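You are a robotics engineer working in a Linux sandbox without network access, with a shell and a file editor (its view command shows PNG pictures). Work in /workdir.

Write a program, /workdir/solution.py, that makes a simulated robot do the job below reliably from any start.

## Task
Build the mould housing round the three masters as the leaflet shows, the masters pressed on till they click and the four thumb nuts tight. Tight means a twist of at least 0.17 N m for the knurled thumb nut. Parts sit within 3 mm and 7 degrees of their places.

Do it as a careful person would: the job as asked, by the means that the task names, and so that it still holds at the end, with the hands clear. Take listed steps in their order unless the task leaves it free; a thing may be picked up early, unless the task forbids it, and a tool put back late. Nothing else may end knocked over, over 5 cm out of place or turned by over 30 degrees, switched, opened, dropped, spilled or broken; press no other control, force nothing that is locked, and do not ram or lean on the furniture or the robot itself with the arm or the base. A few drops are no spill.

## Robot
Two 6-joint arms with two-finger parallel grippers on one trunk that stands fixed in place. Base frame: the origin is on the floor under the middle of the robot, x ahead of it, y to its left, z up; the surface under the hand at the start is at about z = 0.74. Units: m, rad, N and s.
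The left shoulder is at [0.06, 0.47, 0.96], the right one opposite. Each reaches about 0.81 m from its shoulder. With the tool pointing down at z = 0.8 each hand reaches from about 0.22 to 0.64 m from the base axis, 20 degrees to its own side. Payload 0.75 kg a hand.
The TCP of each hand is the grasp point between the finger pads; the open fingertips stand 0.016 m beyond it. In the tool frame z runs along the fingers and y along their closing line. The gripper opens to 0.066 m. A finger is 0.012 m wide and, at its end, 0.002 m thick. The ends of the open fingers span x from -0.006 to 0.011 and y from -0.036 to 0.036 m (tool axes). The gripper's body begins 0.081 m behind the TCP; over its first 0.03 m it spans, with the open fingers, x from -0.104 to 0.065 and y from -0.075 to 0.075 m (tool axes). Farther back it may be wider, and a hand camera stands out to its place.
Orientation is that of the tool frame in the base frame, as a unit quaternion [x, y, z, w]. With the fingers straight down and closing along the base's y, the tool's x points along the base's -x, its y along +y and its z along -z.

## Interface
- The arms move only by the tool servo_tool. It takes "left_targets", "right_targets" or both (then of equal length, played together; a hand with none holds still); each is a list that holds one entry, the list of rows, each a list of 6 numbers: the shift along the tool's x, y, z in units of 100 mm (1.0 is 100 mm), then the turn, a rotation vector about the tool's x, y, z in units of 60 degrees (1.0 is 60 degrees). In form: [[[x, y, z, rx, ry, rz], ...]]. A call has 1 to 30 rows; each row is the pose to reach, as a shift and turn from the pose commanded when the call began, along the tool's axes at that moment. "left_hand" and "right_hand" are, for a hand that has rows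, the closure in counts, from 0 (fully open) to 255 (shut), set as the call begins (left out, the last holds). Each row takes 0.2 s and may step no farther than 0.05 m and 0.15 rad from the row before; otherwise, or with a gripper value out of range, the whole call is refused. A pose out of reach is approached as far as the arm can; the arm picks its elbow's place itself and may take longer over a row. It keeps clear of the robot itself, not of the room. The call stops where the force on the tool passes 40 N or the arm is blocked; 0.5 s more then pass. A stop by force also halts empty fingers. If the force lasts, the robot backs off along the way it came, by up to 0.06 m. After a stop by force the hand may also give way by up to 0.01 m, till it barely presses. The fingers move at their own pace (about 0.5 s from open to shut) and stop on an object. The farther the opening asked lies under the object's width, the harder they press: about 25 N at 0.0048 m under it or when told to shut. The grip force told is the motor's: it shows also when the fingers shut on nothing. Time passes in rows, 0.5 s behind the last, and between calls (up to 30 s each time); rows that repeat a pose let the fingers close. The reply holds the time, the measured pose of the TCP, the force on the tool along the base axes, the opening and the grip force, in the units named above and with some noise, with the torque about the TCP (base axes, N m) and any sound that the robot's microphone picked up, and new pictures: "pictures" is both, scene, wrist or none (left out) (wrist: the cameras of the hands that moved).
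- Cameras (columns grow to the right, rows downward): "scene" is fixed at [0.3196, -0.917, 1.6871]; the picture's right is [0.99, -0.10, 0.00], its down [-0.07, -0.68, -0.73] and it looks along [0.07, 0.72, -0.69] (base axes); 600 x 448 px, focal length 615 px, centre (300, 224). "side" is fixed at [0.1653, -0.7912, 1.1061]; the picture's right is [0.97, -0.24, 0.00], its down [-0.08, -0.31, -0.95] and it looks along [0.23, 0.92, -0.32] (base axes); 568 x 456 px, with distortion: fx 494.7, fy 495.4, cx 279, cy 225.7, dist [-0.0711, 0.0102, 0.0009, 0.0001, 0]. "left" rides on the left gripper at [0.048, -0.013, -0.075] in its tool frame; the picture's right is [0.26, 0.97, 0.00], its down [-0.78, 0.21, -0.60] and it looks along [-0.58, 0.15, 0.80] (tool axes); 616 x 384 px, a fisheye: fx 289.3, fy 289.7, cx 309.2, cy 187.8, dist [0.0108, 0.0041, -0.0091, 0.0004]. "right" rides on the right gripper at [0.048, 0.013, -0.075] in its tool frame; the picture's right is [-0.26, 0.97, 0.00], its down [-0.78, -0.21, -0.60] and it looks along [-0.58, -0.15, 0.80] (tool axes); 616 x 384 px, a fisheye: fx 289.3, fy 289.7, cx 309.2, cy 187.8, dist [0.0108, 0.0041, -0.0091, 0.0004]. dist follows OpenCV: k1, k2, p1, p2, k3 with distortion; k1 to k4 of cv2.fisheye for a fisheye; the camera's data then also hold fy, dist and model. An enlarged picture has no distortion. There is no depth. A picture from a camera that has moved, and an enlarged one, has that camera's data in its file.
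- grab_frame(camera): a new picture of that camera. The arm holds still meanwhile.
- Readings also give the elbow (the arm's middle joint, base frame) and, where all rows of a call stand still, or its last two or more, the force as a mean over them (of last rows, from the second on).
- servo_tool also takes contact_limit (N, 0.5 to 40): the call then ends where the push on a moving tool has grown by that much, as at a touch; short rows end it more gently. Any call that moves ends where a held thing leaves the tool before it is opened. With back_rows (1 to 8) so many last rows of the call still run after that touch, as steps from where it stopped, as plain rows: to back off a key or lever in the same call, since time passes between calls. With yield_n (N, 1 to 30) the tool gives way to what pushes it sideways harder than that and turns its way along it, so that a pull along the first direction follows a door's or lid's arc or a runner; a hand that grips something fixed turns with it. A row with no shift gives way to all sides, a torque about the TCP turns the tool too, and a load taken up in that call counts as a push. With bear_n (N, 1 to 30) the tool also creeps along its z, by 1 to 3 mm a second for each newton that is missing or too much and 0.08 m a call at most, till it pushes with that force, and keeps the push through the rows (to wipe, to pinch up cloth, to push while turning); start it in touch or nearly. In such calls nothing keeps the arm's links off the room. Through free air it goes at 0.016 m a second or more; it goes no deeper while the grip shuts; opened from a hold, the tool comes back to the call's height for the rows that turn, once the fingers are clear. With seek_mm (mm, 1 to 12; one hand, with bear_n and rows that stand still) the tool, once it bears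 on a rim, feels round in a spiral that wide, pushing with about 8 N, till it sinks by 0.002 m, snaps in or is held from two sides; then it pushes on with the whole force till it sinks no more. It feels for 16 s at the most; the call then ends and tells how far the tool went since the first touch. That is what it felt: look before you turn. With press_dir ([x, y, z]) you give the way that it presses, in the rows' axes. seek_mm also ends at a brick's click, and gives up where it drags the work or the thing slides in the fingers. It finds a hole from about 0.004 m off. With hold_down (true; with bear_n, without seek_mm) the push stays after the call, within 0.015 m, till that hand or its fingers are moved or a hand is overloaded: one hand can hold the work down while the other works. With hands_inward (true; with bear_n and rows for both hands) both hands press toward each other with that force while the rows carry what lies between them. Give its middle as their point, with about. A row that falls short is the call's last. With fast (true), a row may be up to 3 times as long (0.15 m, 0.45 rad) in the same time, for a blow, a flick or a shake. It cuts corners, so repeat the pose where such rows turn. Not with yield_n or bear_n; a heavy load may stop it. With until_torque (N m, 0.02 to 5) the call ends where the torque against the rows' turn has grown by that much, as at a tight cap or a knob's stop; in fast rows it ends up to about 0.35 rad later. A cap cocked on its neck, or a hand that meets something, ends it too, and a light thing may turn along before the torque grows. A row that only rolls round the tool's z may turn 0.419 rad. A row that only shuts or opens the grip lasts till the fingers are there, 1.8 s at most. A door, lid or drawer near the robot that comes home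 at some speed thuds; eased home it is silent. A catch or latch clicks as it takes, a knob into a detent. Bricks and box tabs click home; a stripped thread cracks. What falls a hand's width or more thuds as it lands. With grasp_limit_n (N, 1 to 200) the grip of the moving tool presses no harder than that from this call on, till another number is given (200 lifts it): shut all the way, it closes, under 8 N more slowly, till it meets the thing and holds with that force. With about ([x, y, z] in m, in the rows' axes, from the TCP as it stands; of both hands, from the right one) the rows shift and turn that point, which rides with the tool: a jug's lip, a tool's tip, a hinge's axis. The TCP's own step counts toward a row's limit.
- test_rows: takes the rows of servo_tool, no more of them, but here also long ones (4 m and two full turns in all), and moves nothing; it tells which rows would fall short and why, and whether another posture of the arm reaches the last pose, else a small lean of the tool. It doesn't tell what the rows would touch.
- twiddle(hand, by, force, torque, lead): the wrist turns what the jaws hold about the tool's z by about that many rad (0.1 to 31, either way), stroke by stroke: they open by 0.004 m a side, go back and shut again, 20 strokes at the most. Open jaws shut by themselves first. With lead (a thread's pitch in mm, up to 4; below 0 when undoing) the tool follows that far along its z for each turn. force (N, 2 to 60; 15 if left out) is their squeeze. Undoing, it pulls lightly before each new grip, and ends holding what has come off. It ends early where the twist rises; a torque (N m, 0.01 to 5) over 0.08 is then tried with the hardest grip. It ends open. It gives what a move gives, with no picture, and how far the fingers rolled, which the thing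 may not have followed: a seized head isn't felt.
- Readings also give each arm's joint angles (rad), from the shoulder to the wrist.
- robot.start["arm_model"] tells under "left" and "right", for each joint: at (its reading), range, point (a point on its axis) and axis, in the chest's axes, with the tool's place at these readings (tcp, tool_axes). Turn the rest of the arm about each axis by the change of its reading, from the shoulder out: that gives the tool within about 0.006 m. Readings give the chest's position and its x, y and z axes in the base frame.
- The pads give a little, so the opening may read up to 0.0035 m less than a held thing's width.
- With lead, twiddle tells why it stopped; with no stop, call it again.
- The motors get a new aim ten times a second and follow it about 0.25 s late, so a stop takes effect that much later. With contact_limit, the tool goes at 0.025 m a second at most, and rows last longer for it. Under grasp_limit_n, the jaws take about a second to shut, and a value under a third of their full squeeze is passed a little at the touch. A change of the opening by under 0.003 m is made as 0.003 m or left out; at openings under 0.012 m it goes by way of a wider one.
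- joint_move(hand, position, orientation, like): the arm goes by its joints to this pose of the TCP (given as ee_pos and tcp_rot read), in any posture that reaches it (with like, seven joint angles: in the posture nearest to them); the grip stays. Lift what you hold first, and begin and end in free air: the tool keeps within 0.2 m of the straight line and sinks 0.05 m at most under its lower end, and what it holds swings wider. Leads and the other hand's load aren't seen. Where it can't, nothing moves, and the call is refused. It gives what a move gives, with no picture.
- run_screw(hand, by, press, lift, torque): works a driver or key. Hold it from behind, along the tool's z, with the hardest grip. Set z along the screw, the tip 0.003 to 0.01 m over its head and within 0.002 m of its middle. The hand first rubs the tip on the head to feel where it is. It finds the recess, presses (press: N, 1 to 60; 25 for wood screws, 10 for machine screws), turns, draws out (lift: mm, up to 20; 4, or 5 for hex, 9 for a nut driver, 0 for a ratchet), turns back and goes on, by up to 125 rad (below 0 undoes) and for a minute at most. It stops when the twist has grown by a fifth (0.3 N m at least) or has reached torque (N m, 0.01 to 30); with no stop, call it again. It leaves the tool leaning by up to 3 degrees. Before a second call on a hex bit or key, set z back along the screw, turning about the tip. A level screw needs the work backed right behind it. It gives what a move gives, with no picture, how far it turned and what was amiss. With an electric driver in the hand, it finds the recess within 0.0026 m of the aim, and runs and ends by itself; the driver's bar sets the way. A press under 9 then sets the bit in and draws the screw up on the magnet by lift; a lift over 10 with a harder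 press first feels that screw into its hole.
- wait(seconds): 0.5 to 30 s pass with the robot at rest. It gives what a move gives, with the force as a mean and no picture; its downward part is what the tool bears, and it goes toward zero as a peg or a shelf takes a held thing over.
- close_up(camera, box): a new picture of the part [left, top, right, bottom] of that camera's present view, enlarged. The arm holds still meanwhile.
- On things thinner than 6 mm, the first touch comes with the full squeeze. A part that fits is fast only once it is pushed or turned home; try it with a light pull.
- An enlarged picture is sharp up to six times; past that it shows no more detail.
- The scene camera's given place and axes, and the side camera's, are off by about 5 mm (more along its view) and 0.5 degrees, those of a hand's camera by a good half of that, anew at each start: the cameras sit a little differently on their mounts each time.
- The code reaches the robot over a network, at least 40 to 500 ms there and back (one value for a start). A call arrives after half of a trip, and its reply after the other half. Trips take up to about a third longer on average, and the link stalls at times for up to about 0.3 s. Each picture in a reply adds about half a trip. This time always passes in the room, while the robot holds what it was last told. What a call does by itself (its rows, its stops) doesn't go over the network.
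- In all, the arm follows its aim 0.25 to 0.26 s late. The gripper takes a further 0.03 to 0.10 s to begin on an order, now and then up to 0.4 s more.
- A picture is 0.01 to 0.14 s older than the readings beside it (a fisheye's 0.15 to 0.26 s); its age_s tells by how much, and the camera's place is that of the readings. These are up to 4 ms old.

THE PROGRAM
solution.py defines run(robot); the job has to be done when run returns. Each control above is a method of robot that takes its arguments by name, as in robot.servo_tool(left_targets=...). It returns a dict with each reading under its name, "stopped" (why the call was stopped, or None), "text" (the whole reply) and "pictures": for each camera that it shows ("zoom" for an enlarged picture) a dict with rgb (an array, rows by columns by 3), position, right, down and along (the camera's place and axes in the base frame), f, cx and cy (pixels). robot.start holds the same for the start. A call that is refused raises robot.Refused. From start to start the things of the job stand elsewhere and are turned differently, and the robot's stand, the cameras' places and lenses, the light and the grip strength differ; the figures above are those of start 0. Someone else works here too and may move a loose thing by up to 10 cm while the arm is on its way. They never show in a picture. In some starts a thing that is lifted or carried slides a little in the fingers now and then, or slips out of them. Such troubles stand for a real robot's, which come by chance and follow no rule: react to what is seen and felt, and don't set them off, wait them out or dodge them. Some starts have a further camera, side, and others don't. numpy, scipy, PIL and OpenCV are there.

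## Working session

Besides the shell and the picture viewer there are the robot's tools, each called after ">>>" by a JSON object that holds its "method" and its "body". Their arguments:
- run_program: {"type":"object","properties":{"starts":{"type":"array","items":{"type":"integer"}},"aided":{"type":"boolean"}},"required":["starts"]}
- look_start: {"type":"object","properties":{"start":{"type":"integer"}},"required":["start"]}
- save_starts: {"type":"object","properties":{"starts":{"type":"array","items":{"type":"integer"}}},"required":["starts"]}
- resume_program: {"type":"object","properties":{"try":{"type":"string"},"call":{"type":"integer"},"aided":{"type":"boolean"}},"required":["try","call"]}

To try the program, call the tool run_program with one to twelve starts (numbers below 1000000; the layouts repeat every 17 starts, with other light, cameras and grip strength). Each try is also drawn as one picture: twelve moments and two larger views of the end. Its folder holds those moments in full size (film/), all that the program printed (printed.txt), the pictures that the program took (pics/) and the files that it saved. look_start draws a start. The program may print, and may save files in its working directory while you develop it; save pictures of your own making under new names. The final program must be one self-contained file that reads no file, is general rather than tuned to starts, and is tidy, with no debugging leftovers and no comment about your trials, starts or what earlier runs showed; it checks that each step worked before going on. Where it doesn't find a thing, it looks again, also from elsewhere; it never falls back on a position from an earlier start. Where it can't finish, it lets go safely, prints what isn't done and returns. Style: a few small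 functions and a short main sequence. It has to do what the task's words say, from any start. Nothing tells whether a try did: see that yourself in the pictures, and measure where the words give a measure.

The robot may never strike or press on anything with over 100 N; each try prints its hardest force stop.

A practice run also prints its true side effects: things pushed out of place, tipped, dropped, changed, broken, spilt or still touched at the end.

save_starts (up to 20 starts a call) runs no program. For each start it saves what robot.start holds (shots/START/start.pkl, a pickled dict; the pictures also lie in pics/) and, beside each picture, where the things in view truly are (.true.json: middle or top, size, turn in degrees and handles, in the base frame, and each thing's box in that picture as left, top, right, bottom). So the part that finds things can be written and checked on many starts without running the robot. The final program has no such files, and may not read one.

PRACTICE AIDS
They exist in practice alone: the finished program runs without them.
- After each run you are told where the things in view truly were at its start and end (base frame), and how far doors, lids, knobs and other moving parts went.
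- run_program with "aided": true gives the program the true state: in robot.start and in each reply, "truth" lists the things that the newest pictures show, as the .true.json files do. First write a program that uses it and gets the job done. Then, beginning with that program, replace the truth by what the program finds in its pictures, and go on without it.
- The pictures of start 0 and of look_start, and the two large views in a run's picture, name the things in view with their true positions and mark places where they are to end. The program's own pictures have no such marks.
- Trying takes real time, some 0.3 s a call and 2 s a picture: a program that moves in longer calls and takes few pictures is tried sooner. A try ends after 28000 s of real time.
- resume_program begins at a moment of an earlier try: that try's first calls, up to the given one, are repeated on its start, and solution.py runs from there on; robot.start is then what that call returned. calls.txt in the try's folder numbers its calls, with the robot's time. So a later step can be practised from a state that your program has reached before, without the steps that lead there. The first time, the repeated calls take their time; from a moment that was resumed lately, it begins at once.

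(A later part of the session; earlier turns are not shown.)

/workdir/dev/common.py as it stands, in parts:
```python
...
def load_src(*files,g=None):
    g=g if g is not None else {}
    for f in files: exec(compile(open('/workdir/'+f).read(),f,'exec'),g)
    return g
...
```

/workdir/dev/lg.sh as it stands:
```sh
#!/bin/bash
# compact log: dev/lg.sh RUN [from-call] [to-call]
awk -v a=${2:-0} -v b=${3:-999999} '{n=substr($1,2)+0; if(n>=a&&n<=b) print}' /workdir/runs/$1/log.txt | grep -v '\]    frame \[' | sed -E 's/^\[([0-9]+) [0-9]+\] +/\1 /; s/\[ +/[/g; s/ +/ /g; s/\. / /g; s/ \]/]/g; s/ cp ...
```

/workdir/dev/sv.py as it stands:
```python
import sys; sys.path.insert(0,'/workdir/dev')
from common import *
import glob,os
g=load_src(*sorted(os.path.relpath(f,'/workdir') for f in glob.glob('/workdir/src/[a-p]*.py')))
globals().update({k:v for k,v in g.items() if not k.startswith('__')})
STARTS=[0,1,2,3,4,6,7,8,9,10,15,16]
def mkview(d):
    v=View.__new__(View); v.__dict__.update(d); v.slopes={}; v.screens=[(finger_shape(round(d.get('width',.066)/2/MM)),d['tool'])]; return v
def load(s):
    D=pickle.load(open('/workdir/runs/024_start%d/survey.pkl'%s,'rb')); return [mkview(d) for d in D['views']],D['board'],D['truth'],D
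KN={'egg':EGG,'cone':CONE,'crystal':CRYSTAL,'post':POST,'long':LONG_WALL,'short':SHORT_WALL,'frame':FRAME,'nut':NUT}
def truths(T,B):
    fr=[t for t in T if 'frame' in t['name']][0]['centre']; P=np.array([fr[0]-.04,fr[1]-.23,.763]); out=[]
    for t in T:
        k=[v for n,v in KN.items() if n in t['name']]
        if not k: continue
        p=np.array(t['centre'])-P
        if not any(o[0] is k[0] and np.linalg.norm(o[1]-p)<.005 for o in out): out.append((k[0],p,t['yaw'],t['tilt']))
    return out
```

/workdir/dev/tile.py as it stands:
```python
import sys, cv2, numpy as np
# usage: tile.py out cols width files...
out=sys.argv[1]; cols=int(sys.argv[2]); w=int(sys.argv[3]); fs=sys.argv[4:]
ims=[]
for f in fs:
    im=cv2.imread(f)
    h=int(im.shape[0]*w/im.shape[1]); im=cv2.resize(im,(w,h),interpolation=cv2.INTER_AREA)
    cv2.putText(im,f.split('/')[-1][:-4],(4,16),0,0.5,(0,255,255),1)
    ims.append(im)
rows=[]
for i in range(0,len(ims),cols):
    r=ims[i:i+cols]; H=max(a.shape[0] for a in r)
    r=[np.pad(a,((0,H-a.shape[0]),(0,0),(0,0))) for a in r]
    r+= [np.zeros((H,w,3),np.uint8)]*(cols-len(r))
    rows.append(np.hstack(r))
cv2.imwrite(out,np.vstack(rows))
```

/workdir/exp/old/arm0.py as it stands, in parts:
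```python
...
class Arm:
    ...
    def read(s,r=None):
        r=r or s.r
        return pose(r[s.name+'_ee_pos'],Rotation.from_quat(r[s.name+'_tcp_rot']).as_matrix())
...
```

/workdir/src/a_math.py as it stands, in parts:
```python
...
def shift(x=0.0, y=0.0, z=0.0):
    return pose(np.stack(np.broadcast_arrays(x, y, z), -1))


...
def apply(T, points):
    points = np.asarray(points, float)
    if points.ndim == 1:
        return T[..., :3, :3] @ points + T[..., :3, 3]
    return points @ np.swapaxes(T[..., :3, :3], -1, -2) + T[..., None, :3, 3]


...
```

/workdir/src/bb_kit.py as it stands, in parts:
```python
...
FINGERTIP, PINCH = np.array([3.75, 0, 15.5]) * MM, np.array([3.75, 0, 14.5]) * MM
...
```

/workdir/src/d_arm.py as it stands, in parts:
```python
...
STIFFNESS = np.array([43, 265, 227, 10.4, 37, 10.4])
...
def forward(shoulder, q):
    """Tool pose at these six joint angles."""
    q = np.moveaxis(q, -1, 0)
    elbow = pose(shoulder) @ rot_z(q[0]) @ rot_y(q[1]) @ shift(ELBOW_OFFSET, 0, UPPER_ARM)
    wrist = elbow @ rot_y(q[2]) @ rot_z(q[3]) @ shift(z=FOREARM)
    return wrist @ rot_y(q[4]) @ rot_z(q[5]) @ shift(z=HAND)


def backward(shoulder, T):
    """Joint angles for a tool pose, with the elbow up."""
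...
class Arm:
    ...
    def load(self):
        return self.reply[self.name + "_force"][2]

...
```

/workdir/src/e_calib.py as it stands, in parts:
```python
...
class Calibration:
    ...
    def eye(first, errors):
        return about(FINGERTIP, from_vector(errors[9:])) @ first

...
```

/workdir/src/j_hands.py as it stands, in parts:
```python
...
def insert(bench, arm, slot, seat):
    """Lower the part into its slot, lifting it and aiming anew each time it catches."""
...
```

```bash
cd /workdir && dev/lg.sh 028_start27 | head -130
```

```text
76 STOCK 15 views; missing []
76 plate [573 82.6 762.1 0 0 -0.6] res 0.89
76 === slot 0 egg
76 plan egg [-130 -64 1 105 -78.] cost 7.7 right angle 60 w 25
81 1 egg fit [-129.4 -61.6 -0.9 104.6 -76.9] sup 0.62 88 change [2.2 1.3 -1.4 -1.4 -0.4 -0.5]
94 2 egg held fit [-128.5 -62.3 33.8 103.5 -76.7] sup 0.63 65 change [0.4 -0.5 -0.6 -0.1 0.5 0]
94 rest right lean 47 [457.5 28.8 769.2]
97 3 egg held fit [-114.3 -54.4 26.1 13.9 -164.9] sup 0.68 61 change [-0.6 0 -0.2 0.3 -1.8 -0]
112 4 egg fit [-120 -56.6 3.9 0.6 -165.6] sup 0.51 78 change [4.6 0.5 -1.1 0.2 0.5 -0.6]
112 plan egg [-120 -57 4 1 -166.] cost 1.5 left angle 15 w 25
116 5 egg fit [-120.1 -56.9 2.6 0.1 -165.2] sup 0.80 55 change [0.2 0.3 -1.3 -0.1 -0.6 0.3]
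132 6 egg held fit [-121.8 -56.8 35.9 0.3 104.4] sup 0.79 45 change [-1.1 0.2 0.4 -0.1 0.2 -0]
132 seat left lean 15 [0 40 17.5]
134 7 egg held fit [1.3 42.7 41.9 0.2 120.3] sup 0.67 46 change [0.2 -0 -0.5 -0.1 0.2 -0]
135 8 plate [0.1 0.1 0 0 0] sup 0.86 238
149 gate h 4.9 stray 0.97 load 1.5 w 23.8
155 end h 0.9 stray 0.57 load 0.8 w 23.8
163 9 egg fit [-0.3 40.7 17.5 0.1 120] sup 0.41 61 change [0.6 0.1 -0 0.1 -0 0]
165 10 egg fit [-0.6 40.5 17.4 0.1 120] sup 0.43 56 change [0 0.4 -0.1 -0.2 0 -0]
178 press h 1.6 stray 0.34 load 2.6 w 0.0
179 press h 1.6 stray 0.32 load 5.8 w 0.0
180 press h 1.2 stray 2.21 load 10.4 w 0.0
181 press h 1.2 stray 2.47 load 13.5 w 0.0
182 press h 1.3 stray 2.60 load 16.5 w 0.0
183 press h 1.2 stray 2.44 load 21.2 w 0.0
184 heard: snap
184 press h -0.2 stray 2.78 load 21.4 w 0.0
186 === slot 1 crystal
186 plan crystal [-132 -5 -1 90 -78.] cost 8.3 right angle 45 w 26
189 11 crystal fit [-131.5 -4.9 0.1 90.6 -78.2] sup 0.35 207 change [0.5 0.8 -0.3 0.6 0 0.2]
202 12 crystal held fit [-132.8 -6.9 30.3 90.8 -78.2] sup 0.46 164 change [0.3 -0.2 -0.3 0.7 -0.4 0.5]
202 rest right lean 46 [417.8 59.2 768.1]
205 13 crystal held fit [-156.4 -25.5 24.8 0.5 120.4] sup 0.52 162 change [-0.1 0 0.3 -0.4 0.2 -0.1]
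219 14 crystal fit [-152.8 -22.4 6.8 0.2 120] sup 0.51 162 change [-0.2 0.2 0.8 0.2 0.1 -0]
219 plan crystal [-153 -22 7 0 120.] cost 2.2 left angle 15 w 22
224 15 crystal fit [-152.9 -23.2 6.6 0.3 120] sup 0.61 148 change [-0.7 0.5 -0.2 -0.3 0.2 -0.1]
241 16 crystal held fit [-154.5 -23.6 40.8 0.2 179.7] sup 0.59 121 change [-0.8 0.1 -0.4 -0.2 0.5 0]
241 seat left lean 15 [0 0 18.5]
245 17 crystal held fit [-0.9 -0 44.8 0.3 119.5] sup 0.52 121 change [0 -0 -0.1 -0.1 -0 -0]
246 18 plate [-0.1 -0.2 0 0 -0.2] sup 0.75 108
253 gate h 6.1 stray 0.21 load 1.3 w 21.4
262 end h 0.4 stray 0.71 load 4.8 w 21.4
269 19 crystal fit [0.1 -0.3 18.6 0.2 120.8] sup 0.59 139 change [-0.2 -0.1 0.1 -0.1 0.2 1]
271 20 crystal fit [-0.2 -0 18.8 0.2 120.9] sup 0.68 135 change [0.4 0.1 0.2 0.2 -0.4 0.1]
285 press h 1.3 stray 0.46 load 3.3 w 0.0
286 press h 1.6 stray 0.39 load 6.1 w 0.0
287 press h 0.8 stray 2.58 load 10.1 w 0.0
288 press h 1.1 stray 2.75 load 13.6 w 0.0
289 heard: snap
289 press h -0.1 stray 1.99 load 15.8 w 0.0
291 === slot 2 cone
291 plan cone [-135 40 6 0 -2.] cost 3.0 left angle 30 w 24
294 21 cone fit [-134.9 39.5 5.9 0 -1.2] sup 0.80 112 change [0.5 -0.3 -0.1 0 -0 0.5]
310 22 cone held fit [-135.3 39.4 40.8 0.7 -91.5] sup 0.85 86 change [0.5 0.1 -0.3 -0 0.3 -0.1]
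310 seat left lean 30 [0 -40 18.5]
312 23 cone held fit [-2 -36.6 37.3 1 -75.3] sup 0.81 86 change [0.2 0 -0.2 0 0.3 -0]
313 24 plate [-0.2 -0 0 0 -0.1] sup 0.82 61
324 gate h 7.4 stray 0.43 load 1.7 w 23.4
336 end h 0.2 stray 1.79 load 4.2 w 23.4
343 25 cone fit [-0.1 -41.2 18.4 0 -75.7] sup 0.63 112 change [1.1 -0.1 -0.1 0 -0 -0.6]
345 26 cone fit [0.7 -40.5 18.2 0.2 -75.7] sup 0.61 112 change [-0.4 0.9 -0.2 -0 0.2 -0]
360 press h 2.5 stray 0.57 load 3.5 w 0.0
361 press h 1.9 stray 2.03 load 7.6 w 0.0
362 press h 2.0 stray 2.56 load 10.8 w 0.0
363 press h 2.0 stray 3.25 load 13.3 w 0.0
364 press h 1.5 stray 4.37 load 17.1 w 0.0
366 TROUBLE fill:1941 < persist:1982 the cone does not click
399 STOCK 12 views; missing []
401 27 cone fit [1.2 -40 18 0.3 -75.7] sup 0.59 112 change [-0.4 0.6 -0.2 -0.2 -0 -0]
416 press h 3.5 stray 0.60 load 4.1 w 0.0
417 press h 3.1 stray 1.19 load 7.9 w 0.0
418 press h 2.8 stray 2.37 load 11.0 w 0.0
419 press h 2.9 stray 3.10 load 14.5 w 0.0
420 press h 2.9 stray 2.82 load 18.0 w 0.0
421 press h 2.9 stray 2.85 load 22.9 w 0.0
422 press h 2.9 stray 3.30 load 26.6 w 0.0
423 press h 2.9 stray 3.12 load 29.4 w 0.0
424 press h 2.9 stray 3.31 load 34.5 w 0.0
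426 TROUBLE fill:1941 < persist:1982 the cone does not click
459 STOCK 12 views; missing []
461 28 cone fit [0.6 -37.3 18 0.7 -75.7] sup 0.16 72 change [-2.8 0.1 -0 0 -0.8 -0]
461 TROUBLE press_home:1681 the cone is not seen on its peg
494 STOCK 12 views; missing []
497 29 cone fit [-1.8 -37.6 18 0.5 -75.7] sup 0.17 70 change [-3.1 -2.3 -0 -0.1 0.3 -0]
497 TROUBLE press_home:1681 the cone is not seen on its peg
531 STOCK 12 views; missing []
533 30 cone fit [1.2 -40 18 0.3 -75.7] sup 0.00 112 change [-0 0 0 0 -0 -0.]
533 TROUBLE press_home:1681 the cone is not seen on its peg
533 GAVE UP too many mishaps
```

```bash
cd /workdir && awk '{n=substr($1,2)+0; if((n>=346&&n<=366)||(n>=402&&n<=426)) print}' runs/028_start27/steps.txt | sed -E 's/ +/ /g'; python3 dev/tile.py out/t.jpg 3 420 runs/028_start27/s025.jpg runs/028_start27/s026.jpg runs/028_start27/s027.jpg runs/028_start27/s028.jpg runs/028_start27/s029.jpg runs/028_start27/s030.jpg; grep -h "press h" runs/028_start*/log.txt | wc -l; for r in 19 22 29 30 31; do grep -B1 -A1 "snap" runs/028_start$r/log.txt | grep press | sed -E 's/ +/ /g' | paste - - ; done
```

```text
[347] l dz -3.0 h 9.7 miss [-2.3 -0.9] rot [ 0.2 0.3 -0.4] load 0.8 w 0.0
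[348] l dz -3.0 h 8.6 miss [-0.7 -1.3] rot [ 0.1 -0.2 -0.4] load 1.6 w 0.0
[349] l dz -3.0 h 7.4 miss [ 0.3 -1.2] rot [ 0.1 -0.3 -0.3] load 2.2 w 0.0
[350] l dz -3.0 h 4.1 miss [0.8 0.5] rot [ 0.1 -0.4 0.3] load 2.0 w 0.0
[351] l dz 0.0 h 3.1 miss [0.6 0.6] rot [-0.2 -0.3 0.3] load 2.5 w 0.0
[352] l dz 0.0 h 3.0 miss [0.7 0.6] rot [-0.2 -0.3 0.4] load 3.8 w 0.0
[353] l dz 0.0 h 2.1 miss [-0.7 1.5] rot [ 0.2 0.2 -0.2] load 4.1 w 0.0
[354] l dz 0.0 h 2.3 miss [-0.2 1.3] rot [ 0.1 0. -0.2] load 2.7 w 0.0
[355] l dz -2.0 h 2.5 miss [-0.1 1. ] rot [-0.1 -0. -0.2] load 3.3 w 0.0
[356] l dz -2.0 h 2.8 miss [ 1.7 -0.5] rot [-0.6 -0.4 0.1] load 4.0 w 0.0
[357] l dz -2.0 h 3.1 miss [ 2.5 -1. ] rot [-0.7 -0.8 0.1] load 5.1 w 0.0
[358] l dz -2.0 h 2.8 miss [ 2. -0.6] rot [-0.5 -0.6 0.1] load 6.2 w 0.0
[359] l dz -2.0 h 3.1 miss [ 2.8 -1. ] rot [-0.7 -0.8 0.1] load 6.8 w 0.0
[360] l dz 12.0 h 2.5 miss [0.3 0.5] rot [-0.3 -0.1 0.1] load 3.5 w 0.0
[361] l dz 0.0 h 1.9 miss [-1.1 1.7] rot [0.1 0.3 0.2] load 7.6 w 0.0
[362] l dz 0.0 h 2.0 miss [-1.5 2.1] rot [0.3 0.4 0.1] load 10.8 w 0.0
[363] l dz 0.0 h 2.0 miss [-1.8 2.7] rot [ 0.5 0.4 -0.2] load 13.3 w 0.0
[364] l dz 0.0 h 1.5 miss [-2.4 3.7] rot [ 0.9 0.6 -0.1] load 17.1 w 0.0
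[403] l dz -3.0 h 11.3 miss [-0.5 -1.4] rot [-0.2 -0.3 0. ] load 1.7 w 0.0
[404] l dz -3.0 h 8.5 miss [-0.8 -0.2] rot [-0.2 -0.3 0.1] load 2.3 w 0.0
[405] l dz -3.0 h 4.8 miss [-0.2 0.4] rot [-0.1 -0.2 0.2] load 2.1 w 0.0
[406] l dz -1.2 h 4.5 miss [0.1 0.9] rot [-0.1 -0.1 0.1] load 3.1 w 0.0
[407] l dz 0.0 h 3.4 miss [-0. 0.9] rot [-0.1 -0.1 0.1] load 3.3 w 0.0
[408] l dz 0.0 h 3.4 miss [0.1 0.9] rot [-0.1 -0.1 0.1] load 3.2 w 0.0
[409] l dz 0.0 h 3.4 miss [0.2 0.9] rot [ 0.1 -0.1 0.1] load 4.2 w 0.0
[410] l dz 0.0 h 3.6 miss [1.2 0.4] rot [ 0. -0.1 0.2] load 3.7 w 0.0
[411] l dz -2.0 h 3.7 miss [ 1.5 -0. ] rot [ 0.1 -0.2 0. ] load 3.4 w 0.0
[412] l dz -2.0 h 3.9 miss [ 2.1 -1.3] rot [-0.2 -0.5 -0.3] load 4.4 w 0.0
[413] l dz -2.0 h 3.5 miss [ 1.9 -1.8] rot [-0.4 -0.3 -0.3] load 6.8 w 0.0
[414] l dz -2.0 h 3.5 miss [ 1.6 -2. ] rot [-0.5 -0.3 -0.2] load 6.7 w 0.0
[415] l dz -2.0 h 3.6 miss [ 2.2 -2.1] rot [-0.5 -0.5 -0.3] load 8.4 w 0.0
[416] l dz 12.0 h 3.5 miss [-0.1 0.6] rot [ 0.3 0.3 -0.1] load 4.1 w 0.0
[417] l dz 0.0 h 3.1 miss [-0.9 0.8] rot [-0.2 0.6 0.4] load 7.9 w 0.0
[418] l dz 0.0 h 2.8 miss [-2.2 0.9] rot [-0.6 1.3 0.8] load 11.0 w 0.0
[419] l dz 0.0 h 2.9 miss [-3. 0.8] rot [-0.9 1.9 0.8] load 14.5 w 0.0
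[420] l dz 0.0 h 2.9 miss [-2.7 0.9] rot [-1.3 2. 0.8] load 18.0 w 0.0
[421] l dz 0.0 h 2.9 miss [-2.7 1. ] rot [-1.3 2.1 0.7] load 22.9 w 0.0
[422] l dz 0.0 h 2.9 miss [-2.9 1.5] rot [-1.5 2.4 0.9] load 26.6 w 0.0
[423] l dz 0.0 h 2.9 miss [-2.6 1.7] rot [-1.8 2.6 0.9] load 29.4 w 0.0
[424] l dz 0.0 h 2.9 miss [-2.8 1.8] rot [-1.9 2.8 0.9] load 34.5 w 0.0
111
[176 321] press h 0.8 stray 2.38 load 23.8 w 0.0	[177 322] press h -0.2 stray 0.70 load 23.4 w 0.0
[265 428] press h 0.3 stray 2.15 load 15.5 w 0.0	[266 429] press h -0.4 stray 0.83 load 18.3 w 0.0
[446 711] press h 1.1 stray 2.65 load 9.1 w 0.0	[447 712] press h 0.2 stray 1.42 load 12.4 w 0.0
[170 289] press h 1.1 stray 1.82 load 30.5 w 0.0	[171 290] press h 0.1 stray 1.43 load 30.1 w 0.0
[269 395] press h 0.5 stray 2.12 load 16.7 w 0.0	[270 396] press h 0.1 stray 0.52 load 19.6 w 0.0
[334 460] press h 1.4 stray 1.87 load 9.1 w 0.0	[335 460] press h -0.2 stray 3.90 load 9.6 w 0.0
[201 277] press h 1.0 stray 1.37 load 17.0 w 0.0	[202 278] press h 0.3 stray 2.20 load 19.8 w 0.0
[270 345] press h 0.5 stray 2.63 load 20.0 w 0.0	[271 346] press h -0.2 stray 2.26 load 23.7 w 0.0
[420 487] press h 1.1 stray 2.76 load 9.4 w 0.0	[421 488] press h 0.1 stray 2.12 load 9.8 w 0.0
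[203 320] press h 1.2 stray 1.67 load 15.9 w 0.0	[204 321] press h 0.4 stray 0.54 load 17.6 w 0.0
[293 430] press h 0.8 stray 1.20 load 14.2 w 0.0	[294 431] press h 0.2 stray 0.41 load 16.8 w 0.0
[425 623] press h 2.0 stray 1.94 load 9.6 w 0.0	[426 624] press h 0.6 stray 3.18 load 11.5 w 0.0
[173 281] press h 1.6 stray 0.43 load 17.2 w 0.0	[174 282] press h 0.6 stray 1.26 load 20.1 w 0.0
[258 368] press h 0.8 stray 0.88 load 14.2 w 0.0	[259 368] press h 0.7 stray 0.09 load 17.8 w 0.0
[348 471] press h 1.5 stray 2.55 load 17.9 w 0.0	[349 472] press h 0.6 stray 1.37 load 18.9 w 0.0
```

View /workdir/out/t.jpg

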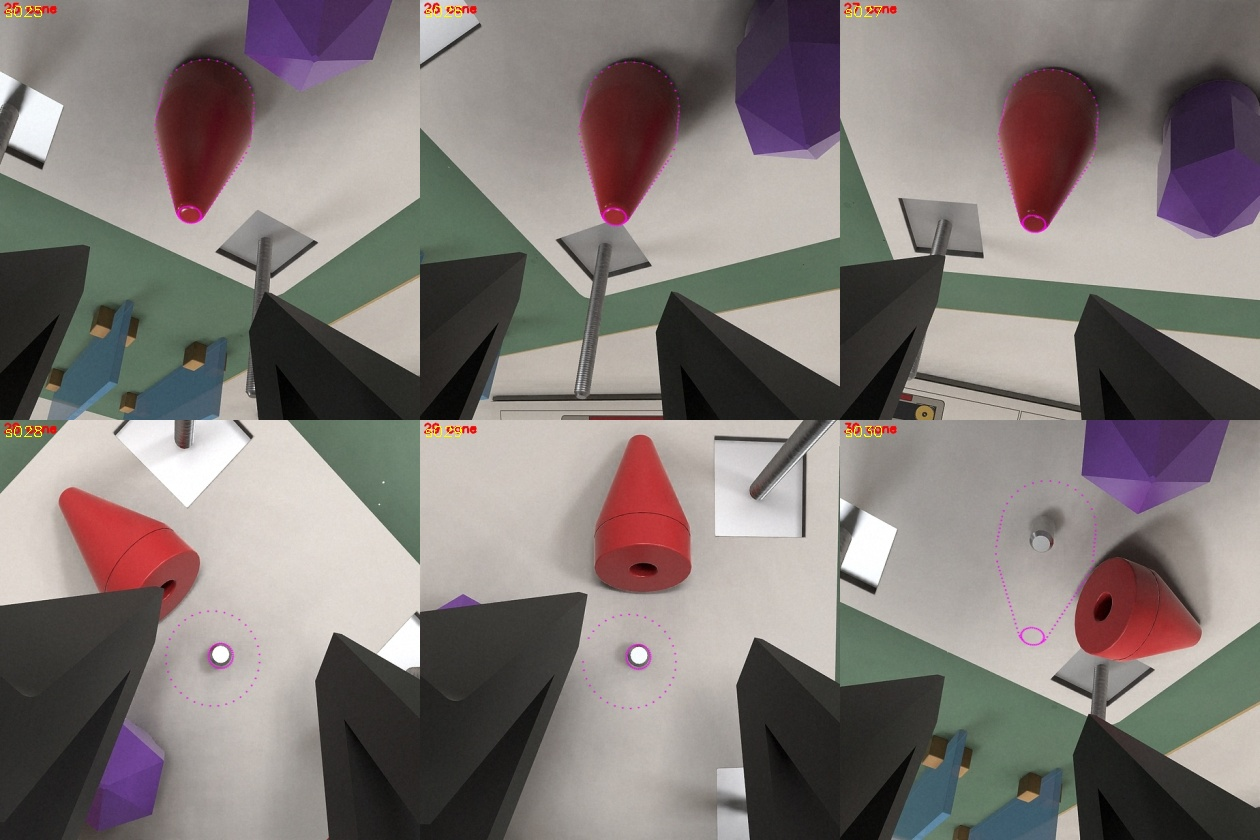

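```bash
cd /workdir && cat dev/o.py dev/common.py | head -60; cat > /tmp/a.py <<'E'
import sys; sys.path.insert(0,'/workdir/dev')
from common import *
import pickle
g=load_src()
globals().update(g if isinstance(g,dict) else vars(g))
np.set_printoptions(precision=3,suppress=True,linewidth=200)
for run,ns in (('028_start27',(10,20,26,27)),):
  for n in ns:
    o=pickle.load(open('/workdir/runs/%s/o%03d.pkl'%(run,n),'rb'))
    T=shift(z=-0.022)@o['tool']; sh=np.array([0.06,0.47,0.96]); q=backward(sh,T)
    moved=forward(sh,q+1e-6*np.eye(6)); J=(apply(moved,FINGERTIP)-apply(T,FINGERTIP)).T/1e-6
    print(n,o['kind'],'lean',np.degrees(np.arccos(-T[2,2])).round(),q,'dq/30N',-30*J[2]/STIFFNESS)
E
python3 /tmp/a.py
```

```text
exec(open('/workdir/dev/sv.py').read())
def obs(run,n):
    o=pickle.load(open('/workdir/runs/%s/o%03d.pkl'%(run,n),'rb')); o['v']=mkview(dict(o['view'],tool=o['tool'],width=o['width'])); o['k']=[k for k in KIT if k.name==o['kind']][0]; return o
import sys, pickle, glob, json
def load_src(*files,g=None):
    g=g if g is not None else {}
    for f in files: exec(compile(open('/workdir/'+f).read(),f,'exec'),g)
    return g
import numpy as np, cv2
np.set_printoptions(precision=3,suppress=True,linewidth=200)
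def draw(g,view,items,scale=1.5,screens=()):
    im=cv2.resize(view.rgb[...,::-1],None,fx=scale,fy=scale,interpolation=cv2.INTER_CUBIC)
    for k,(shape,T) in enumerate(items):
        e,at,n=g['visible_edges'](view,shape,T,screens,limit=3000)
        for p in (at+0.5)*scale-0.5: cv2.circle(im,(int(p[0]*16),int(p[1]*16)),12,[(255,0,255),(0,255,255),(255,255,0)][k%3],-1,cv2.LINE_AA,4)
    return im
def grid(ims,cols):
    ims=list(ims); H=max(i.shape[0] for i in ims); W=max(i.shape[1] for i in ims)
    ims=[np.pad(i,((0,H-i.shape[0]),(0,W-i.shape[1]),(0,0))) for i in ims]
    while len(ims)%cols: ims.append(np.zeros_like(ims[0]))
    return np.vstack([np.hstack(ims[i:i+cols]) for i in range(0,len(ims),cols)])Traceback (most recent call last):
  File "/tmp/a.py", line 10, in <module>
    T=shift(z=-0.022)@o['tool']; sh=np.array([0.06,0.47,0.96]); q=backward(sh,T)
      ^^^^^
NameError: name 'shift' is not defined
```

```bash
cd /workdir && cat dev/sv.py; cat > /tmp/a.py <<'E'
exec(open('/workdir/dev/o.py').read())
np.set_printoptions(precision=3,suppress=True,linewidth=200)
for run,ns in (('028_start27',(10,20,26,27)),):
  for n in ns:
    o=pickle.load(open('/workdir/runs/%s/o%03d.pkl'%(run,n),'rb'))
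    T=shift(z=-0.022)@o['tool']; sh=np.array([0.06,0.47,0.96]); q=backward(sh,T)
    moved=forward(sh,q+1e-6*np.eye(6)); J=(apply(moved,FINGERTIP)-apply(T,FINGERTIP)).T/1e-6
    print(n,o['kind'],'lean',np.degrees(np.arccos(-T[2,2])).round(),q,'dq/30N',-30*J[2]/STIFFNESS)
S=pickle.load(open('/workdir/runs/028_start27/state2.pkl','rb')); print([a[0] for a in S['arms']])
E
python3 /tmp/a.py; python3 - <<'E'
import pickle
s=pickle.load(open('/workdir/shots/0/start.pkl','rb'))
for j in s['arm_model']['left']['joints'] if isinstance(s['arm_model']['left'],dict) and 'joints' in s['arm_model']['left'] else []: print(j)
print(s['arm_model']['left'].keys() if isinstance(s['arm_model']['left'],dict) else s['arm_model']['left'])
E
```

```text
import sys; sys.path.insert(0,'/workdir/dev')
from common import *
import glob,os
g=load_src(*sorted(os.path.relpath(f,'/workdir') for f in glob.glob('/workdir/src/[a-p]*.py')))
globals().update({k:v for k,v in g.items() if not k.startswith('__')})
STARTS=[0,1,2,3,4,6,7,8,9,10,15,16]
def mkview(d):
    v=View.__new__(View); v.__dict__.update(d); v.slopes={}; v.screens=[(finger_shape(round(d.get('width',.066)/2/MM)),d['tool'])]; return v
def load(s):
    D=pickle.load(open('/workdir/runs/024_start%d/survey.pkl'%s,'rb')); return [mkview(d) for d in D['views']],D['board'],D['truth'],D
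KN={'egg':EGG,'cone':CONE,'crystal':CRYSTAL,'post':POST,'long':LONG_WALL,'short':SHORT_WALL,'frame':FRAME,'nut':NUT}
def truths(T,B):
    fr=[t for t in T if 'frame' in t['name']][0]['centre']; P=np.array([fr[0]-.04,fr[1]-.23,.763]); out=[]
    for t in T:
        k=[v for n,v in KN.items() if n in t['name']]
        if not k: continue
        p=np.array(t['centre'])-P
        if not any(o[0] is k[0] and np.linalg.norm(o[1]-p)<.005 for o in out): out.append((k[0],p,t['yaw'],t['tilt']))
    return out
10 egg lean 20.0 [-0.531  0.893  1.036 -0.217  0.92  -2.517] dq/30N [-0.     0.07   0.046  0.104  0.05  -0.   ]
20 crystal lean 20.0 [-0.595  0.987  0.845 -0.18   1.002 -2.614] dq/30N [-0.     0.073  0.047  0.095  0.054 -0.   ]
26 cone lean 30.0 [-0.681  0.962  0.935 -0.08   0.724  0.149] dq/30N [-0.     0.076  0.051  0.03   0.084  0.   ]
27 cone lean 30.0 [-0.774  1.012  0.834  0.327  0.858 -0.668] dq/30N [-0.     0.075  0.05  -0.141  0.066 -0.   ]
[array([ 0.002,  0.001, -0.003, -0.043, -0.031, -0.016, -0.   ,  0.001,  0.   ]), array([-0.009,  0.003,  0.   , -0.016,  0.024, -0.007,  0.   , -0.001,  0.   ])]
dict_keys(['at', 'range', 'point', 'axis', 'slides', 'tcp', 'tool_axes'])
```

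```bash
cd /workdir && grep -n "TROUBLE\|=== slot" runs/028_start19/log.txt | cut -c1-200; n=$(grep "=== slot 9" runs/028_start19/log.txt | sed -E 's/\[([0-9]+).*/\1/'); dev/lg.sh 028_start19 $n | head -50
```

```text
4:[80 184] === slot 0 egg
29:[179 326] === slot 1 crystal
51:[268 432] === slot 2 cone
56:[284 454] TROUBLE route:1038 < travel:1043 < bring:1596 < put_down:1608 < carry:1904 < seat:1924 < fill:1937 < persist:1982 no clear way for the left arm
82:[449 716] === slot 3 post
92:[506 785] === slot 4 post
102:[562 852] === slot 5 post
112:[621 923] === slot 6 post
122:[675 989] === slot 7 long wall
135:[757 1104] === slot 8 long wall
148:[827 1204] === slot 9 short wall
158:[884 1276] === slot 10 short wall
162:[917 1316] TROUBLE inspect:1545 < pick:1581 < carry:1895 < seat:1924 < fill:1937 < persist:1982 the short wall is not seen in the hand
180:[1036 1520] TROUBLE carry:1905 < seat:1924 < fill:1937 < persist:1982 no way is found to take the short wall to its place
184:[1076 1610] TROUBLE carry:1905 < seat:1924 < fill:1937 < persist:1982 no way is found to take the short wall to its place
188:[1110 1684] TROUBLE carry:1905 < seat:1924 < fill:1937 < persist:1982 no way is found to take the short wall to its place
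192:[1147 1769] TROUBLE carry:1905 < seat:1924 < fill:1937 < persist:1982 no way is found to take the short wall to its place
827 68 long wall fit [-43.2 -0.2 22 0.2 0.6] sup 0.57 210 change [0.4 0 0 -0 -0.2 0]
827 === slot 9 short wall
827 plan short wall [-85 -225 10 0 -0.] cost 2.7 left angle 30 w 4
829 69 short wall fit [-84.6 -224.9 10.8 0.7 -0.1] sup 0.67 158 change [0.4 -0.2 0.8 0.6 -0.3 -0.1]
845 70 short wall held fit [-84.8 -222.6 41.4 1.6 -0.3] sup 0.57 97 change [-0 -0.6 -0.9 0.1 -0.3 -0.2]
845 seat left lean 30 [0.3 74.8 22]
849 71 short wall held fit [-2.9 76.9 85.5 0.5 90.4] sup 0.52 99 change [-0.3 -0.6 -1.4 0.3 0.2 0.1]
850 72 plate [0.8 -0.5 -0 0 0.1] sup 0.96 32
864 gate h 44.2 stray 1.10 load 2.4 w 2.7
878 end h -1.2 stray 0.68 load 1.7 w 2.7
884 73 short wall fit [0.6 74.7 22 0.1 90.4] sup 0.49 139 change [0.4 0.5 0 0 -0.1 0.2]
884 === slot 10 short wall
884 plan short wall [-30 -225 10 0 0.] skew 12 cost 6.1 left angle 40 w 4
886 74 short wall fit [-29.6 -225.2 10.2 0.4 0.1] sup 0.70 153 change [0.3 -0.6 0.2 0.4 -0 0.1]
917 75 short wall held fit [-29.1 -220.7 18.1 24.4 -169.6] sup 0.30 108 change [-3.7 2.1 1.9 -21.6 -0.1 -0.6]
917 TROUBLE inspect:1545 < pick:1581 < carry:1895 < seat:1924 the short wall is not seen in the hand
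928 76 short wall held fit [-146.8 126.4 10 3 174.7] sup 0.64 136 change [0 0.9 0.2 3 -0.7 0.2]
941 77 short wall fit [-148 124.9 9.9 2.6 176.2] sup 0.10 242 change [3.4 0 -0.1 -0.3 2.6 0.6]
981 STOCK 15 views; missing []
981 plan short wall [-171 127 -10 90 175.] cost inf left angle 0 w 4
981 plan nut [-166 45 -6 0 60.] cost 4.8 left angle 0 w 25
986 78 nut fit [-164.7 44.9 -4.5 0.2 59.9] sup 0.61 76 change [0.4 -0.7 1 -0.1 0.1 0.3]
1000 79 nut held fit [-167.4 56.2 18.4 2 179.2] sup 0.53 61 change [-1 -0 -0.1 1 -0.3 -0]
1002 80 nut held fit [-95.6 207.7 6.1 2.4 -121.4] sup 0.53 62 change [-0.2 -0.1 0.9 0.4 -1.1 -0]
1012 81 nut fit [-96.8 208.9 -4.3 0.6 -119.4] sup 0.63 87 change [0.9 -1.4 1.2 0.1 -0.6 -0]
1012 plan short wall [-171 127 -10 90 175.] cost inf left angle 0 w 4
1012 plan nut [-97 209 -4 1 -119.] cost 4.8 left angle 0 w 25
1014 82 nut fit [-96.7 209.2 -4 0.7 -120] sup 0.57 87 change [-0.3 -0.1 0.3 0.2 -0 -0.6]
1024 83 nut held fit [-99.3 220.9 22.5 2.3 -105.8] sup 0.63 68 change [0.4 0.1 -1.1 0.7 -0.2 -0]
1026 84 nut held fit [-156.9 315 13.7 4.3 -61.3] sup 0.65 67 change [-0.3 -0.1 0.5 -0.1 0.6 -0]
1036 85 nut fit [-154.7 311 -4.5 0.4 -58] sup 0.67 73 change [-0.2 -0.2 1 0.2 -0.4 1.8]
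1036 plan short wall [-171 127 -10 90 175.] cost inf left angle 0 w 4
1036 TROUBLE carry:1905 < seat:1924 no way is found to take the short wall to its place
1076 STOCK 15 views; missing []
1076 plan short wall [-171 128 -10 90 175.] cost inf left angle 0 w 4
1076 TROUBLE carry:1905 < seat:1924 no way is found to take the short wall to its place
1110 STOCK 12 views; missing []
1110 plan short wall [-171 127 -10 90 175.] cost inf left angle 0 w 4
1110 TROUBLE carry:1905 < seat:1924 no way is found to take the short wall to its place
1147 STOCK 15 views; missing []
1147 plan short wall [-171 127 -10 90 175.] cost inf left angle 0 w 4
1147 TROUBLE carry:1905 < seat:1924 no way is found to take the short wall to its place
1147 GAVE UP too many mishaps
```

```bash
cd /workdir && for r in 29 30 31; do echo == $r; grep "TROUBLE\|STOP" runs/028_start$r/log.txt | cut -c1-170 | head -8; done; dev/lg.sh 028_start30 330 430 | cut -c1-130
```

```text
== 29
[1062 1220] TROUBLE look:1753 < regrip:1769 < stroke:1790 < screw_down:1820 < fill:1943 < persist:1982 the nut is not seen on its stud
[1097 1284] TROUBLE look:1753 < __init__:1738 < screw_down:1813 < fill:1943 < persist:1982 the nut is not seen on its stud
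[1132 1349] TROUBLE look:1753 < __init__:1738 < screw_down:1813 < fill:1943 < persist:1982 the nut is not seen on its stud
[1167 1413] TROUBLE look:1753 < __init__:1738 < screw_down:1813 < fill:1943 < persist:1982 the nut is not seen on its stud
[1202 1477] TROUBLE look:1753 < __init__:1738 < screw_down:1813 < fill:1943 < persist:1982 the nut is not seen on its stud
== 30
[375 534] TROUBLE seat:1929 < fill:1937 < persist:1982 the cone is not seen in its place
[1272 1857] TROUBLE look:1753 < regrip:1769 < stroke:1790 < screw_down:1820 < fill:1943 < persist:1982 the nut is not seen on its stud
[1307 1928] TROUBLE look:1753 < __init__:1738 < screw_down:1813 < fill:1943 < persist:1982 the nut is not seen on its stud
[1342 1998] TROUBLE look:1753 < __init__:1738 < screw_down:1813 < fill:1943 < persist:1982 the nut is not seen on its stud
[1377 2068] TROUBLE look:1753 < __init__:1738 < screw_down:1813 < fill:1943 < persist:1982 the nut is not seen on its stud
[1412 2139] TROUBLE look:1753 < __init__:1738 < screw_down:1813 < fill:1943 < persist:1982 the nut is not seen on its stud
== 31
[1015 1207]    STOP servo_tool stopped in row 5 (left hand): the held thing left the tool; the commanded pose is now the measured one ['stopped in row 5 (left hand): the 
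[1015 1207] TROUBLE travel:1044 < bring:1596 < insert:1648 < carry:1902 < seat:1924 < fill:1937 < persist:1982 the left arm was stopped on its way
[1241 1636] TROUBLE sight_lying:1525 < pick:1568 < carry:1895 < seat:1924 < fill:1937 < persist:1982 the nut is not where it was
[1456 2087] TROUBLE screw_down:1826 < fill:1943 < persist:1982 the nut does not get tight
[1598 2434] TROUBLE screw_down:1826 < fill:1943 < persist:1982 the nut does not get tight
[1742 2784] TROUBLE screw_down:1826 < fill:1943 < persist:1982 the nut does not get tight
[1886 3134] TROUBLE screw_down:1826 < fill:1943 < persist:1982 the nut does not get tight
331 29 cone fit [-145.5 -293.6 -4.3 107.1 -60.8] sup 0.60 110 change [0.3 0.7 -1.5 -0.1 -0.2 0.3]
343 30 cone held fit [-145.2 -293.6 31.5 107.7 -60.6] sup 0.45 98 change [0.7 0.2 0.3 -0.2 -0.8 0]
343 seat right lean 46 [0 -40 18.5]
346 31 cone held fit [0.9 -40.6 43.5 0.4 -150.3] sup 0.54 100 change [-0.4 -0.2 -0.6 -0.4 -0.2 0]
347 32 plate [0.3 -0.1 -0 0 0] sup 0.87 69
359 gate h 5.2 stray 1.35 load 2.0 w 22.5
368 end h -0.7 stray 1.54 load 3.3 w 22.3
375 33 cone fit [1 -39.4 18.5 0.4 -150] sup 0.29 72 change [-0.9 -0.2 0 0.2 -0.4 0]
375 TROUBLE seat:1929 the cone is not seen in its place
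409 STOCK 12 views; missing []
411 34 cone fit [0.8 -39.6 18.1 0.3 -147.4] sup 0.57 115 change [-0.5 -0.5 0.1 -0 -0.2 -0]
423 press h 2.7 stray 0.85 load 4.3 w 0.0
424 press h 2.6 stray 0.45 load 6.8 w 0.0
425 press h 2.0 stray 1.94 load 9.6 w 0.0
426 heard: snap
426 press h 0.6 stray 3.18 load 11.5 w 0.0
428 === slot 3 post
428 plan post [-184 100 12 0 68.] cost 2.4 right angle 30 w 24
430 35 post fit [-184.2 100.1 12 0.5 66.9] sup 0.66 368 change [0.3 0.1 0.1 0.5 0.2 -0.7]
```

```bash
cd /workdir && dev/lg.sh 028_start19 268 330 | cut -c1-150; awk '{n=substr($1,2)+0; if((n>=886&&n<=917)) print}' runs/028_start19/steps.txt | sed -E 's/ +/ /g'; python3 dev/tile.py out/t.jpg 3 420 runs/028_start19/s074.jpg runs/028_start19/s075.jpg runs/028_start19/s076.jpg runs/028_start19/s077.jpg runs/028_start30/s033.jpg runs/028_start30/s034.jpg
```

```text
268 === slot 2 cone
268 plan cone [-108 14 -3 109 -155.] cost 7.1 left angle 60 w 24
270 19 cone fit [-106.8 14.7 -4.5 108.6 -156] sup 0.71 107 change [1.7 -0.3 -0.8 0.9 -0.4 0.3]
284 20 cone held fit [-107 14.8 28.6 107.4 -155.1] sup 0.61 84 change [1 0 0 0.8 1.1 -0]
284 rest left lean 46 [406 314.4 771.4]
284 TROUBLE route:1038 < travel:1043 < bring:1596 < put_down:1608 < carry:1904 < seat:1924 no clear way for the left arm
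293 21 cone held fit [-142.7 -26.8 16.7 109.3 84.4] sup 0.69 84 change [-0.3 0.1 -0.3 -0.1 -0.4 0]
306 22 cone fit [-145.8 -23.1 -4.4 108 85] sup 0.66 108 change [-1 -0.3 0.9 0.2 1 0.1]
[888] l dz -6.0 h 10.9 miss [1.8 1.4] rot [ 0. -0.1 -0. ] load 2.3 w 15.8
[889] l dz -4.9 h 9.8 miss [ 1.3 -0.6] rot [-0.4 0.3 0.2] load 2.4 w 15.8
[890] l dz -3.8 h 5.6 miss [ 0.5 -0.1] rot [-0.4 0.3 0.2] load 1.6 w 15.8
[891] l dz -3.0 h 2.9 miss [-0.2 -0.6] rot [-0.3 0.4 0.1] load 2.2 w 15.8
[892] l dz -2.9 h -5.4 miss [-1.2 1.2] rot [ 0.3 0.6 -0. ] load 3.4 w 15.8
[893] l dz 0.0 h -5.1 miss [-0.4 0.7] rot [ 0.2 0.2 -0.2] load 2.0 w 15.8
[896] l dz 8.0 h -4.5 miss [-0.7 -0.2] rot [ 0.2 -0.3 -0.7] load -3.3 w 5.3
[897] l dz 4.5 h -4.5 miss [-1.2 -0.2] rot [ 0.4 -0.1 -0.4] load -3.8 w 5.5
[898] l dz 4.5 h -4.4 miss [-1.5 0.1] rot [ 0.4 -0.1 -0.2] load -7.2 w 5.5
[899] l dz 4.5 h -4.2 miss [-1.7 0.5] rot [ 0.6 0.2 -0.2] load -9.1 w 5.5
[900] l dz 4.5 h -4.0 miss [-2. 0.8] rot [ 0.7 0.4 -0.1] load -12.0 w 5.7
[901] l dz 4.5 h -3.4 miss [-2.2 1.4] rot [1. 0.6 0.1] load -12.0 w 5.7
[902] l dz 4.5 h -2.9 miss [-2.3 1.9] rot [1.1 0.5 0.3] load -12.6 w 5.7
[903] l dz 4.5 h -2.8 miss [-2.5 1.9] rot [1.1 0.5 0.3] load -14.9 w 5.7
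[904] l dz 4.5 h -1.9 miss [-2.3 2.9] rot [1.3 0.4 0.1] load -14.6 w 5.7
[905] l dz 4.5 h -1.5 miss [-1.8 3. ] rot [ 1.4 0.2 -0.1] load -15.6 w 5.5
[906] l dz 4.5 h -1.1 miss [-1.7 3.3] rot [1.4 0.4 0.1] load -15.3 w 5.5
[907] l dz 4.5 h -1.0 miss [-1.4 3.3] rot [ 1.3 -0. -0.5] load -2.1 w 5.5
[908] l dz 4.5 h -0.9 miss [-1.3 3.3] rot [ 1.2 -0.1 -0.4] load -2.6 w 5.3
[909] l dz 4.5 h -0.6 miss [-0.9 3.1] rot [ 1.1 -0. -0.5] load -4.9 w 5.3
[910] l dz 4.5 h -0.4 miss [-1. 3.2] rot [ 1. 0.2 -0.2] load -6.3 w 5.3
[911] l dz 4.5 h -0.2 miss [-1. 3.2] rot [1. 0.4 0.1] load -11.7 w 5.5
[912] l dz 4.5 h -0.1 miss [-0.9 3.2] rot [0.8 0.4 0.2] load -10.8 w 5.5
[913] l dz 4.5 h 0.0 miss [-1. 3.2] rot [0.8 0.4 0.2] load -13.2 w 5.5
[914] l dz 4.5 h 0.3 miss [-1.1 3.1] rot [0.8 0.7 0.3] load -15.0 w 5.5
[915] l dz 4.5 h 0.6 miss [-1.1 3.3] rot [0.8 0.7 0.3] load -16.5 w 5.5
```

View /workdir/out/t.jpg

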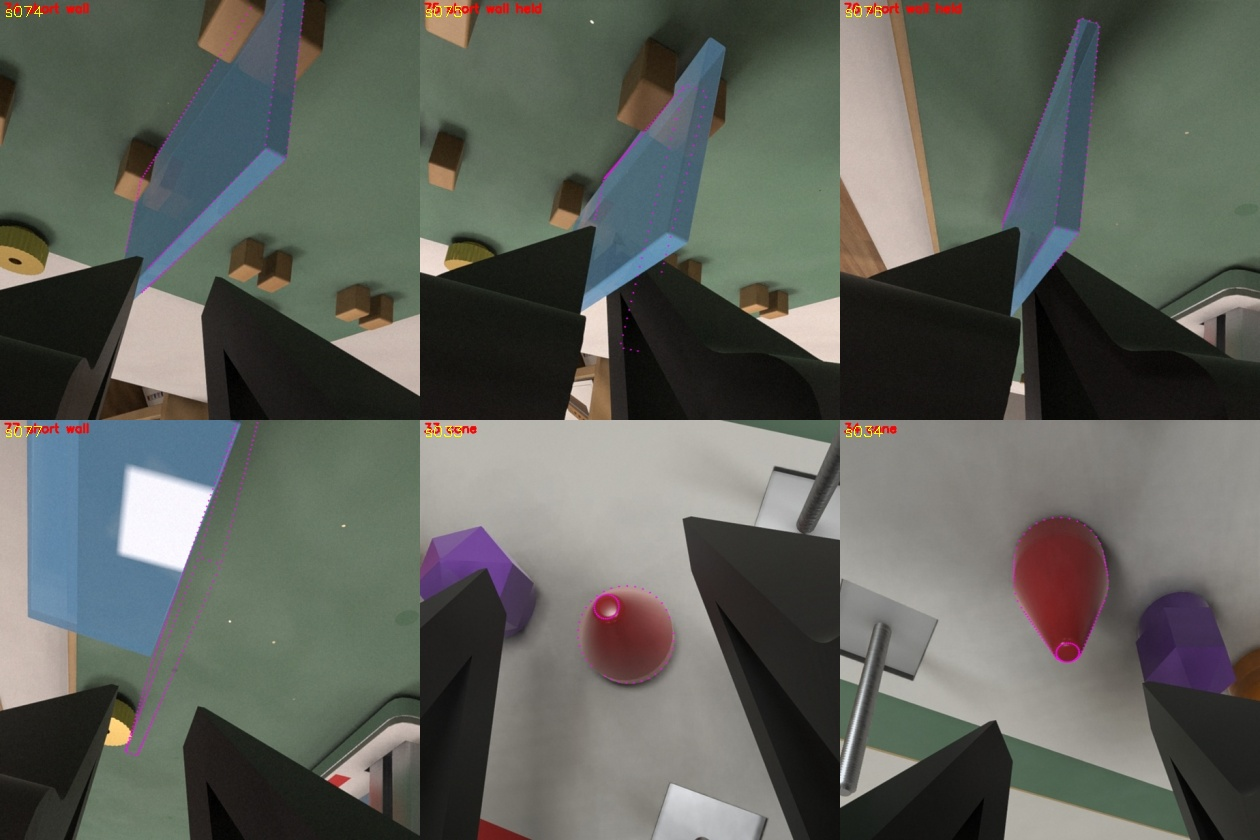

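```bash
cd /workdir && dev/lg.sh 028_start31 999 1500 | cut -c1-120 | grep -v "gate\|held fit" | awk 'NR<=14 || /WRENCH|TROUBLE|slot|seat/' | head -70; dev/lg.sh 028_start31 1290 1460 | grep fit | cut -c1-100 | sed -n '1,4p;$p'
```

```text
999 82 frame fit [0.9 -0.6 47.9 0.3 -179.6] sup 0.69 345 change [-1.1 0.2 -0.2 -0.1 -0.3 -0.2]
999 === slot 12 nut
999 plan nut [-175 -59 -6 0 2.] cost 2.0 left angle 30 w 25
1001 83 nut fit [-173.4 -60.8 -4 0.6 2.8] sup 0.71 88 change [1.4 -1.3 1.5 -0.6 -0.1 0.4]
1014 seat left lean 30 [45 -75 62.1]
1015 STOP servo_tool stopped in row 5 (left hand): the held thing left the tool
1015 TROUBLE travel:1044 < bring:1596 < insert:1648 < carry:1902 < seat:1924 the left arm was stopped on its way
1049 STOCK 12 views; missing []
1049 nut [-105, -380, -16, 0, 2]; nut [-95, -317, -5, 0, 3]; nut [130, -169, -17, 0, -3]; nut [-153, -65, -6, 0, -56]
1049 plan nut [-153 -65 -6 0 -56.] cost 2.0 left angle 30 w 25
1052 85 nut fit [-151.1 -65.6 -3.7 0.8 -56.2] sup 0.70 88 change [1.1 1.1 1.8 -0.6 -0.6 0.1]
1063 seat left lean 30 [45 -75 62.1]
1066 88 plate [0.9 -0.7 0 0 0.6] sup 0.66 84
1079 end h 0.5 stray 1.66 load 2.3 w 22.4
1147 WRENCH 0.005 0.07 0.06 0.05 0.09 turned 1434 left 15 lean 30
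1175 WRENCH 0.019 0.08 0.10 0.06 0.07 turned 1923 left 15 lean 30
1205 WRENCH 0.198 0.30 0.31 0.17 0.09 turned 2333 left 15 lean 30
1213 WRENCH 0.165 0.26 0.26 0.17 0.17 turned 2350 left 15 lean 30
1220 WRENCH 0.209 0.30 0.32 0.15 0.21 turned 2366 left 15 lean 30
1228 WRENCH 0.190 0.27 0.28 0.22 0.17 turned 2383 left 15 lean 30
1234 WRENCH 0.243 0.35 0.30 0.27 0.25 turned 2399 left 15 lean 30
1237 === slot 13 nut
1241 TROUBLE sight_lying:1525 < pick:1568 < carry:1895 < seat:1924 the nut is not where it was
1320 seat left lean 1 [45 75 62.1]
1456 TROUBLE screw_down:1826 the nut does not get tight
1291 106 nut held fit [-167.3 -18.1 14.3 0.3 60] sup 0.68 61 change [-0.7 0.2 0.9 0.1 -0.8 -0]
1304 107 nut fit [-163.9 -13.3 -3.1 0.7 59.8] sup 0.68 88 change [-0.4 -0.3 2.4 0.5 -0.4 -0.3]
1309 108 nut fit [-163.2 -15.4 -3.4 0.3 59.5] sup 0.60 87 change [-1.5 -1.7 -0.2 -0.4 0.7 -0.2]
1320 109 nut held fit [-162.3 -15.3 30.2 0.7 179.7] sup 0.61 70 change [0.6 0.2 -1.1 0.7 0.1 -0]
1456 116 nut fit [-8.3 78.1 58.5 0.1 90.4] sup 0.57 87 change [1.4 -1.6 0.5 -0 -0.2 -0]
```

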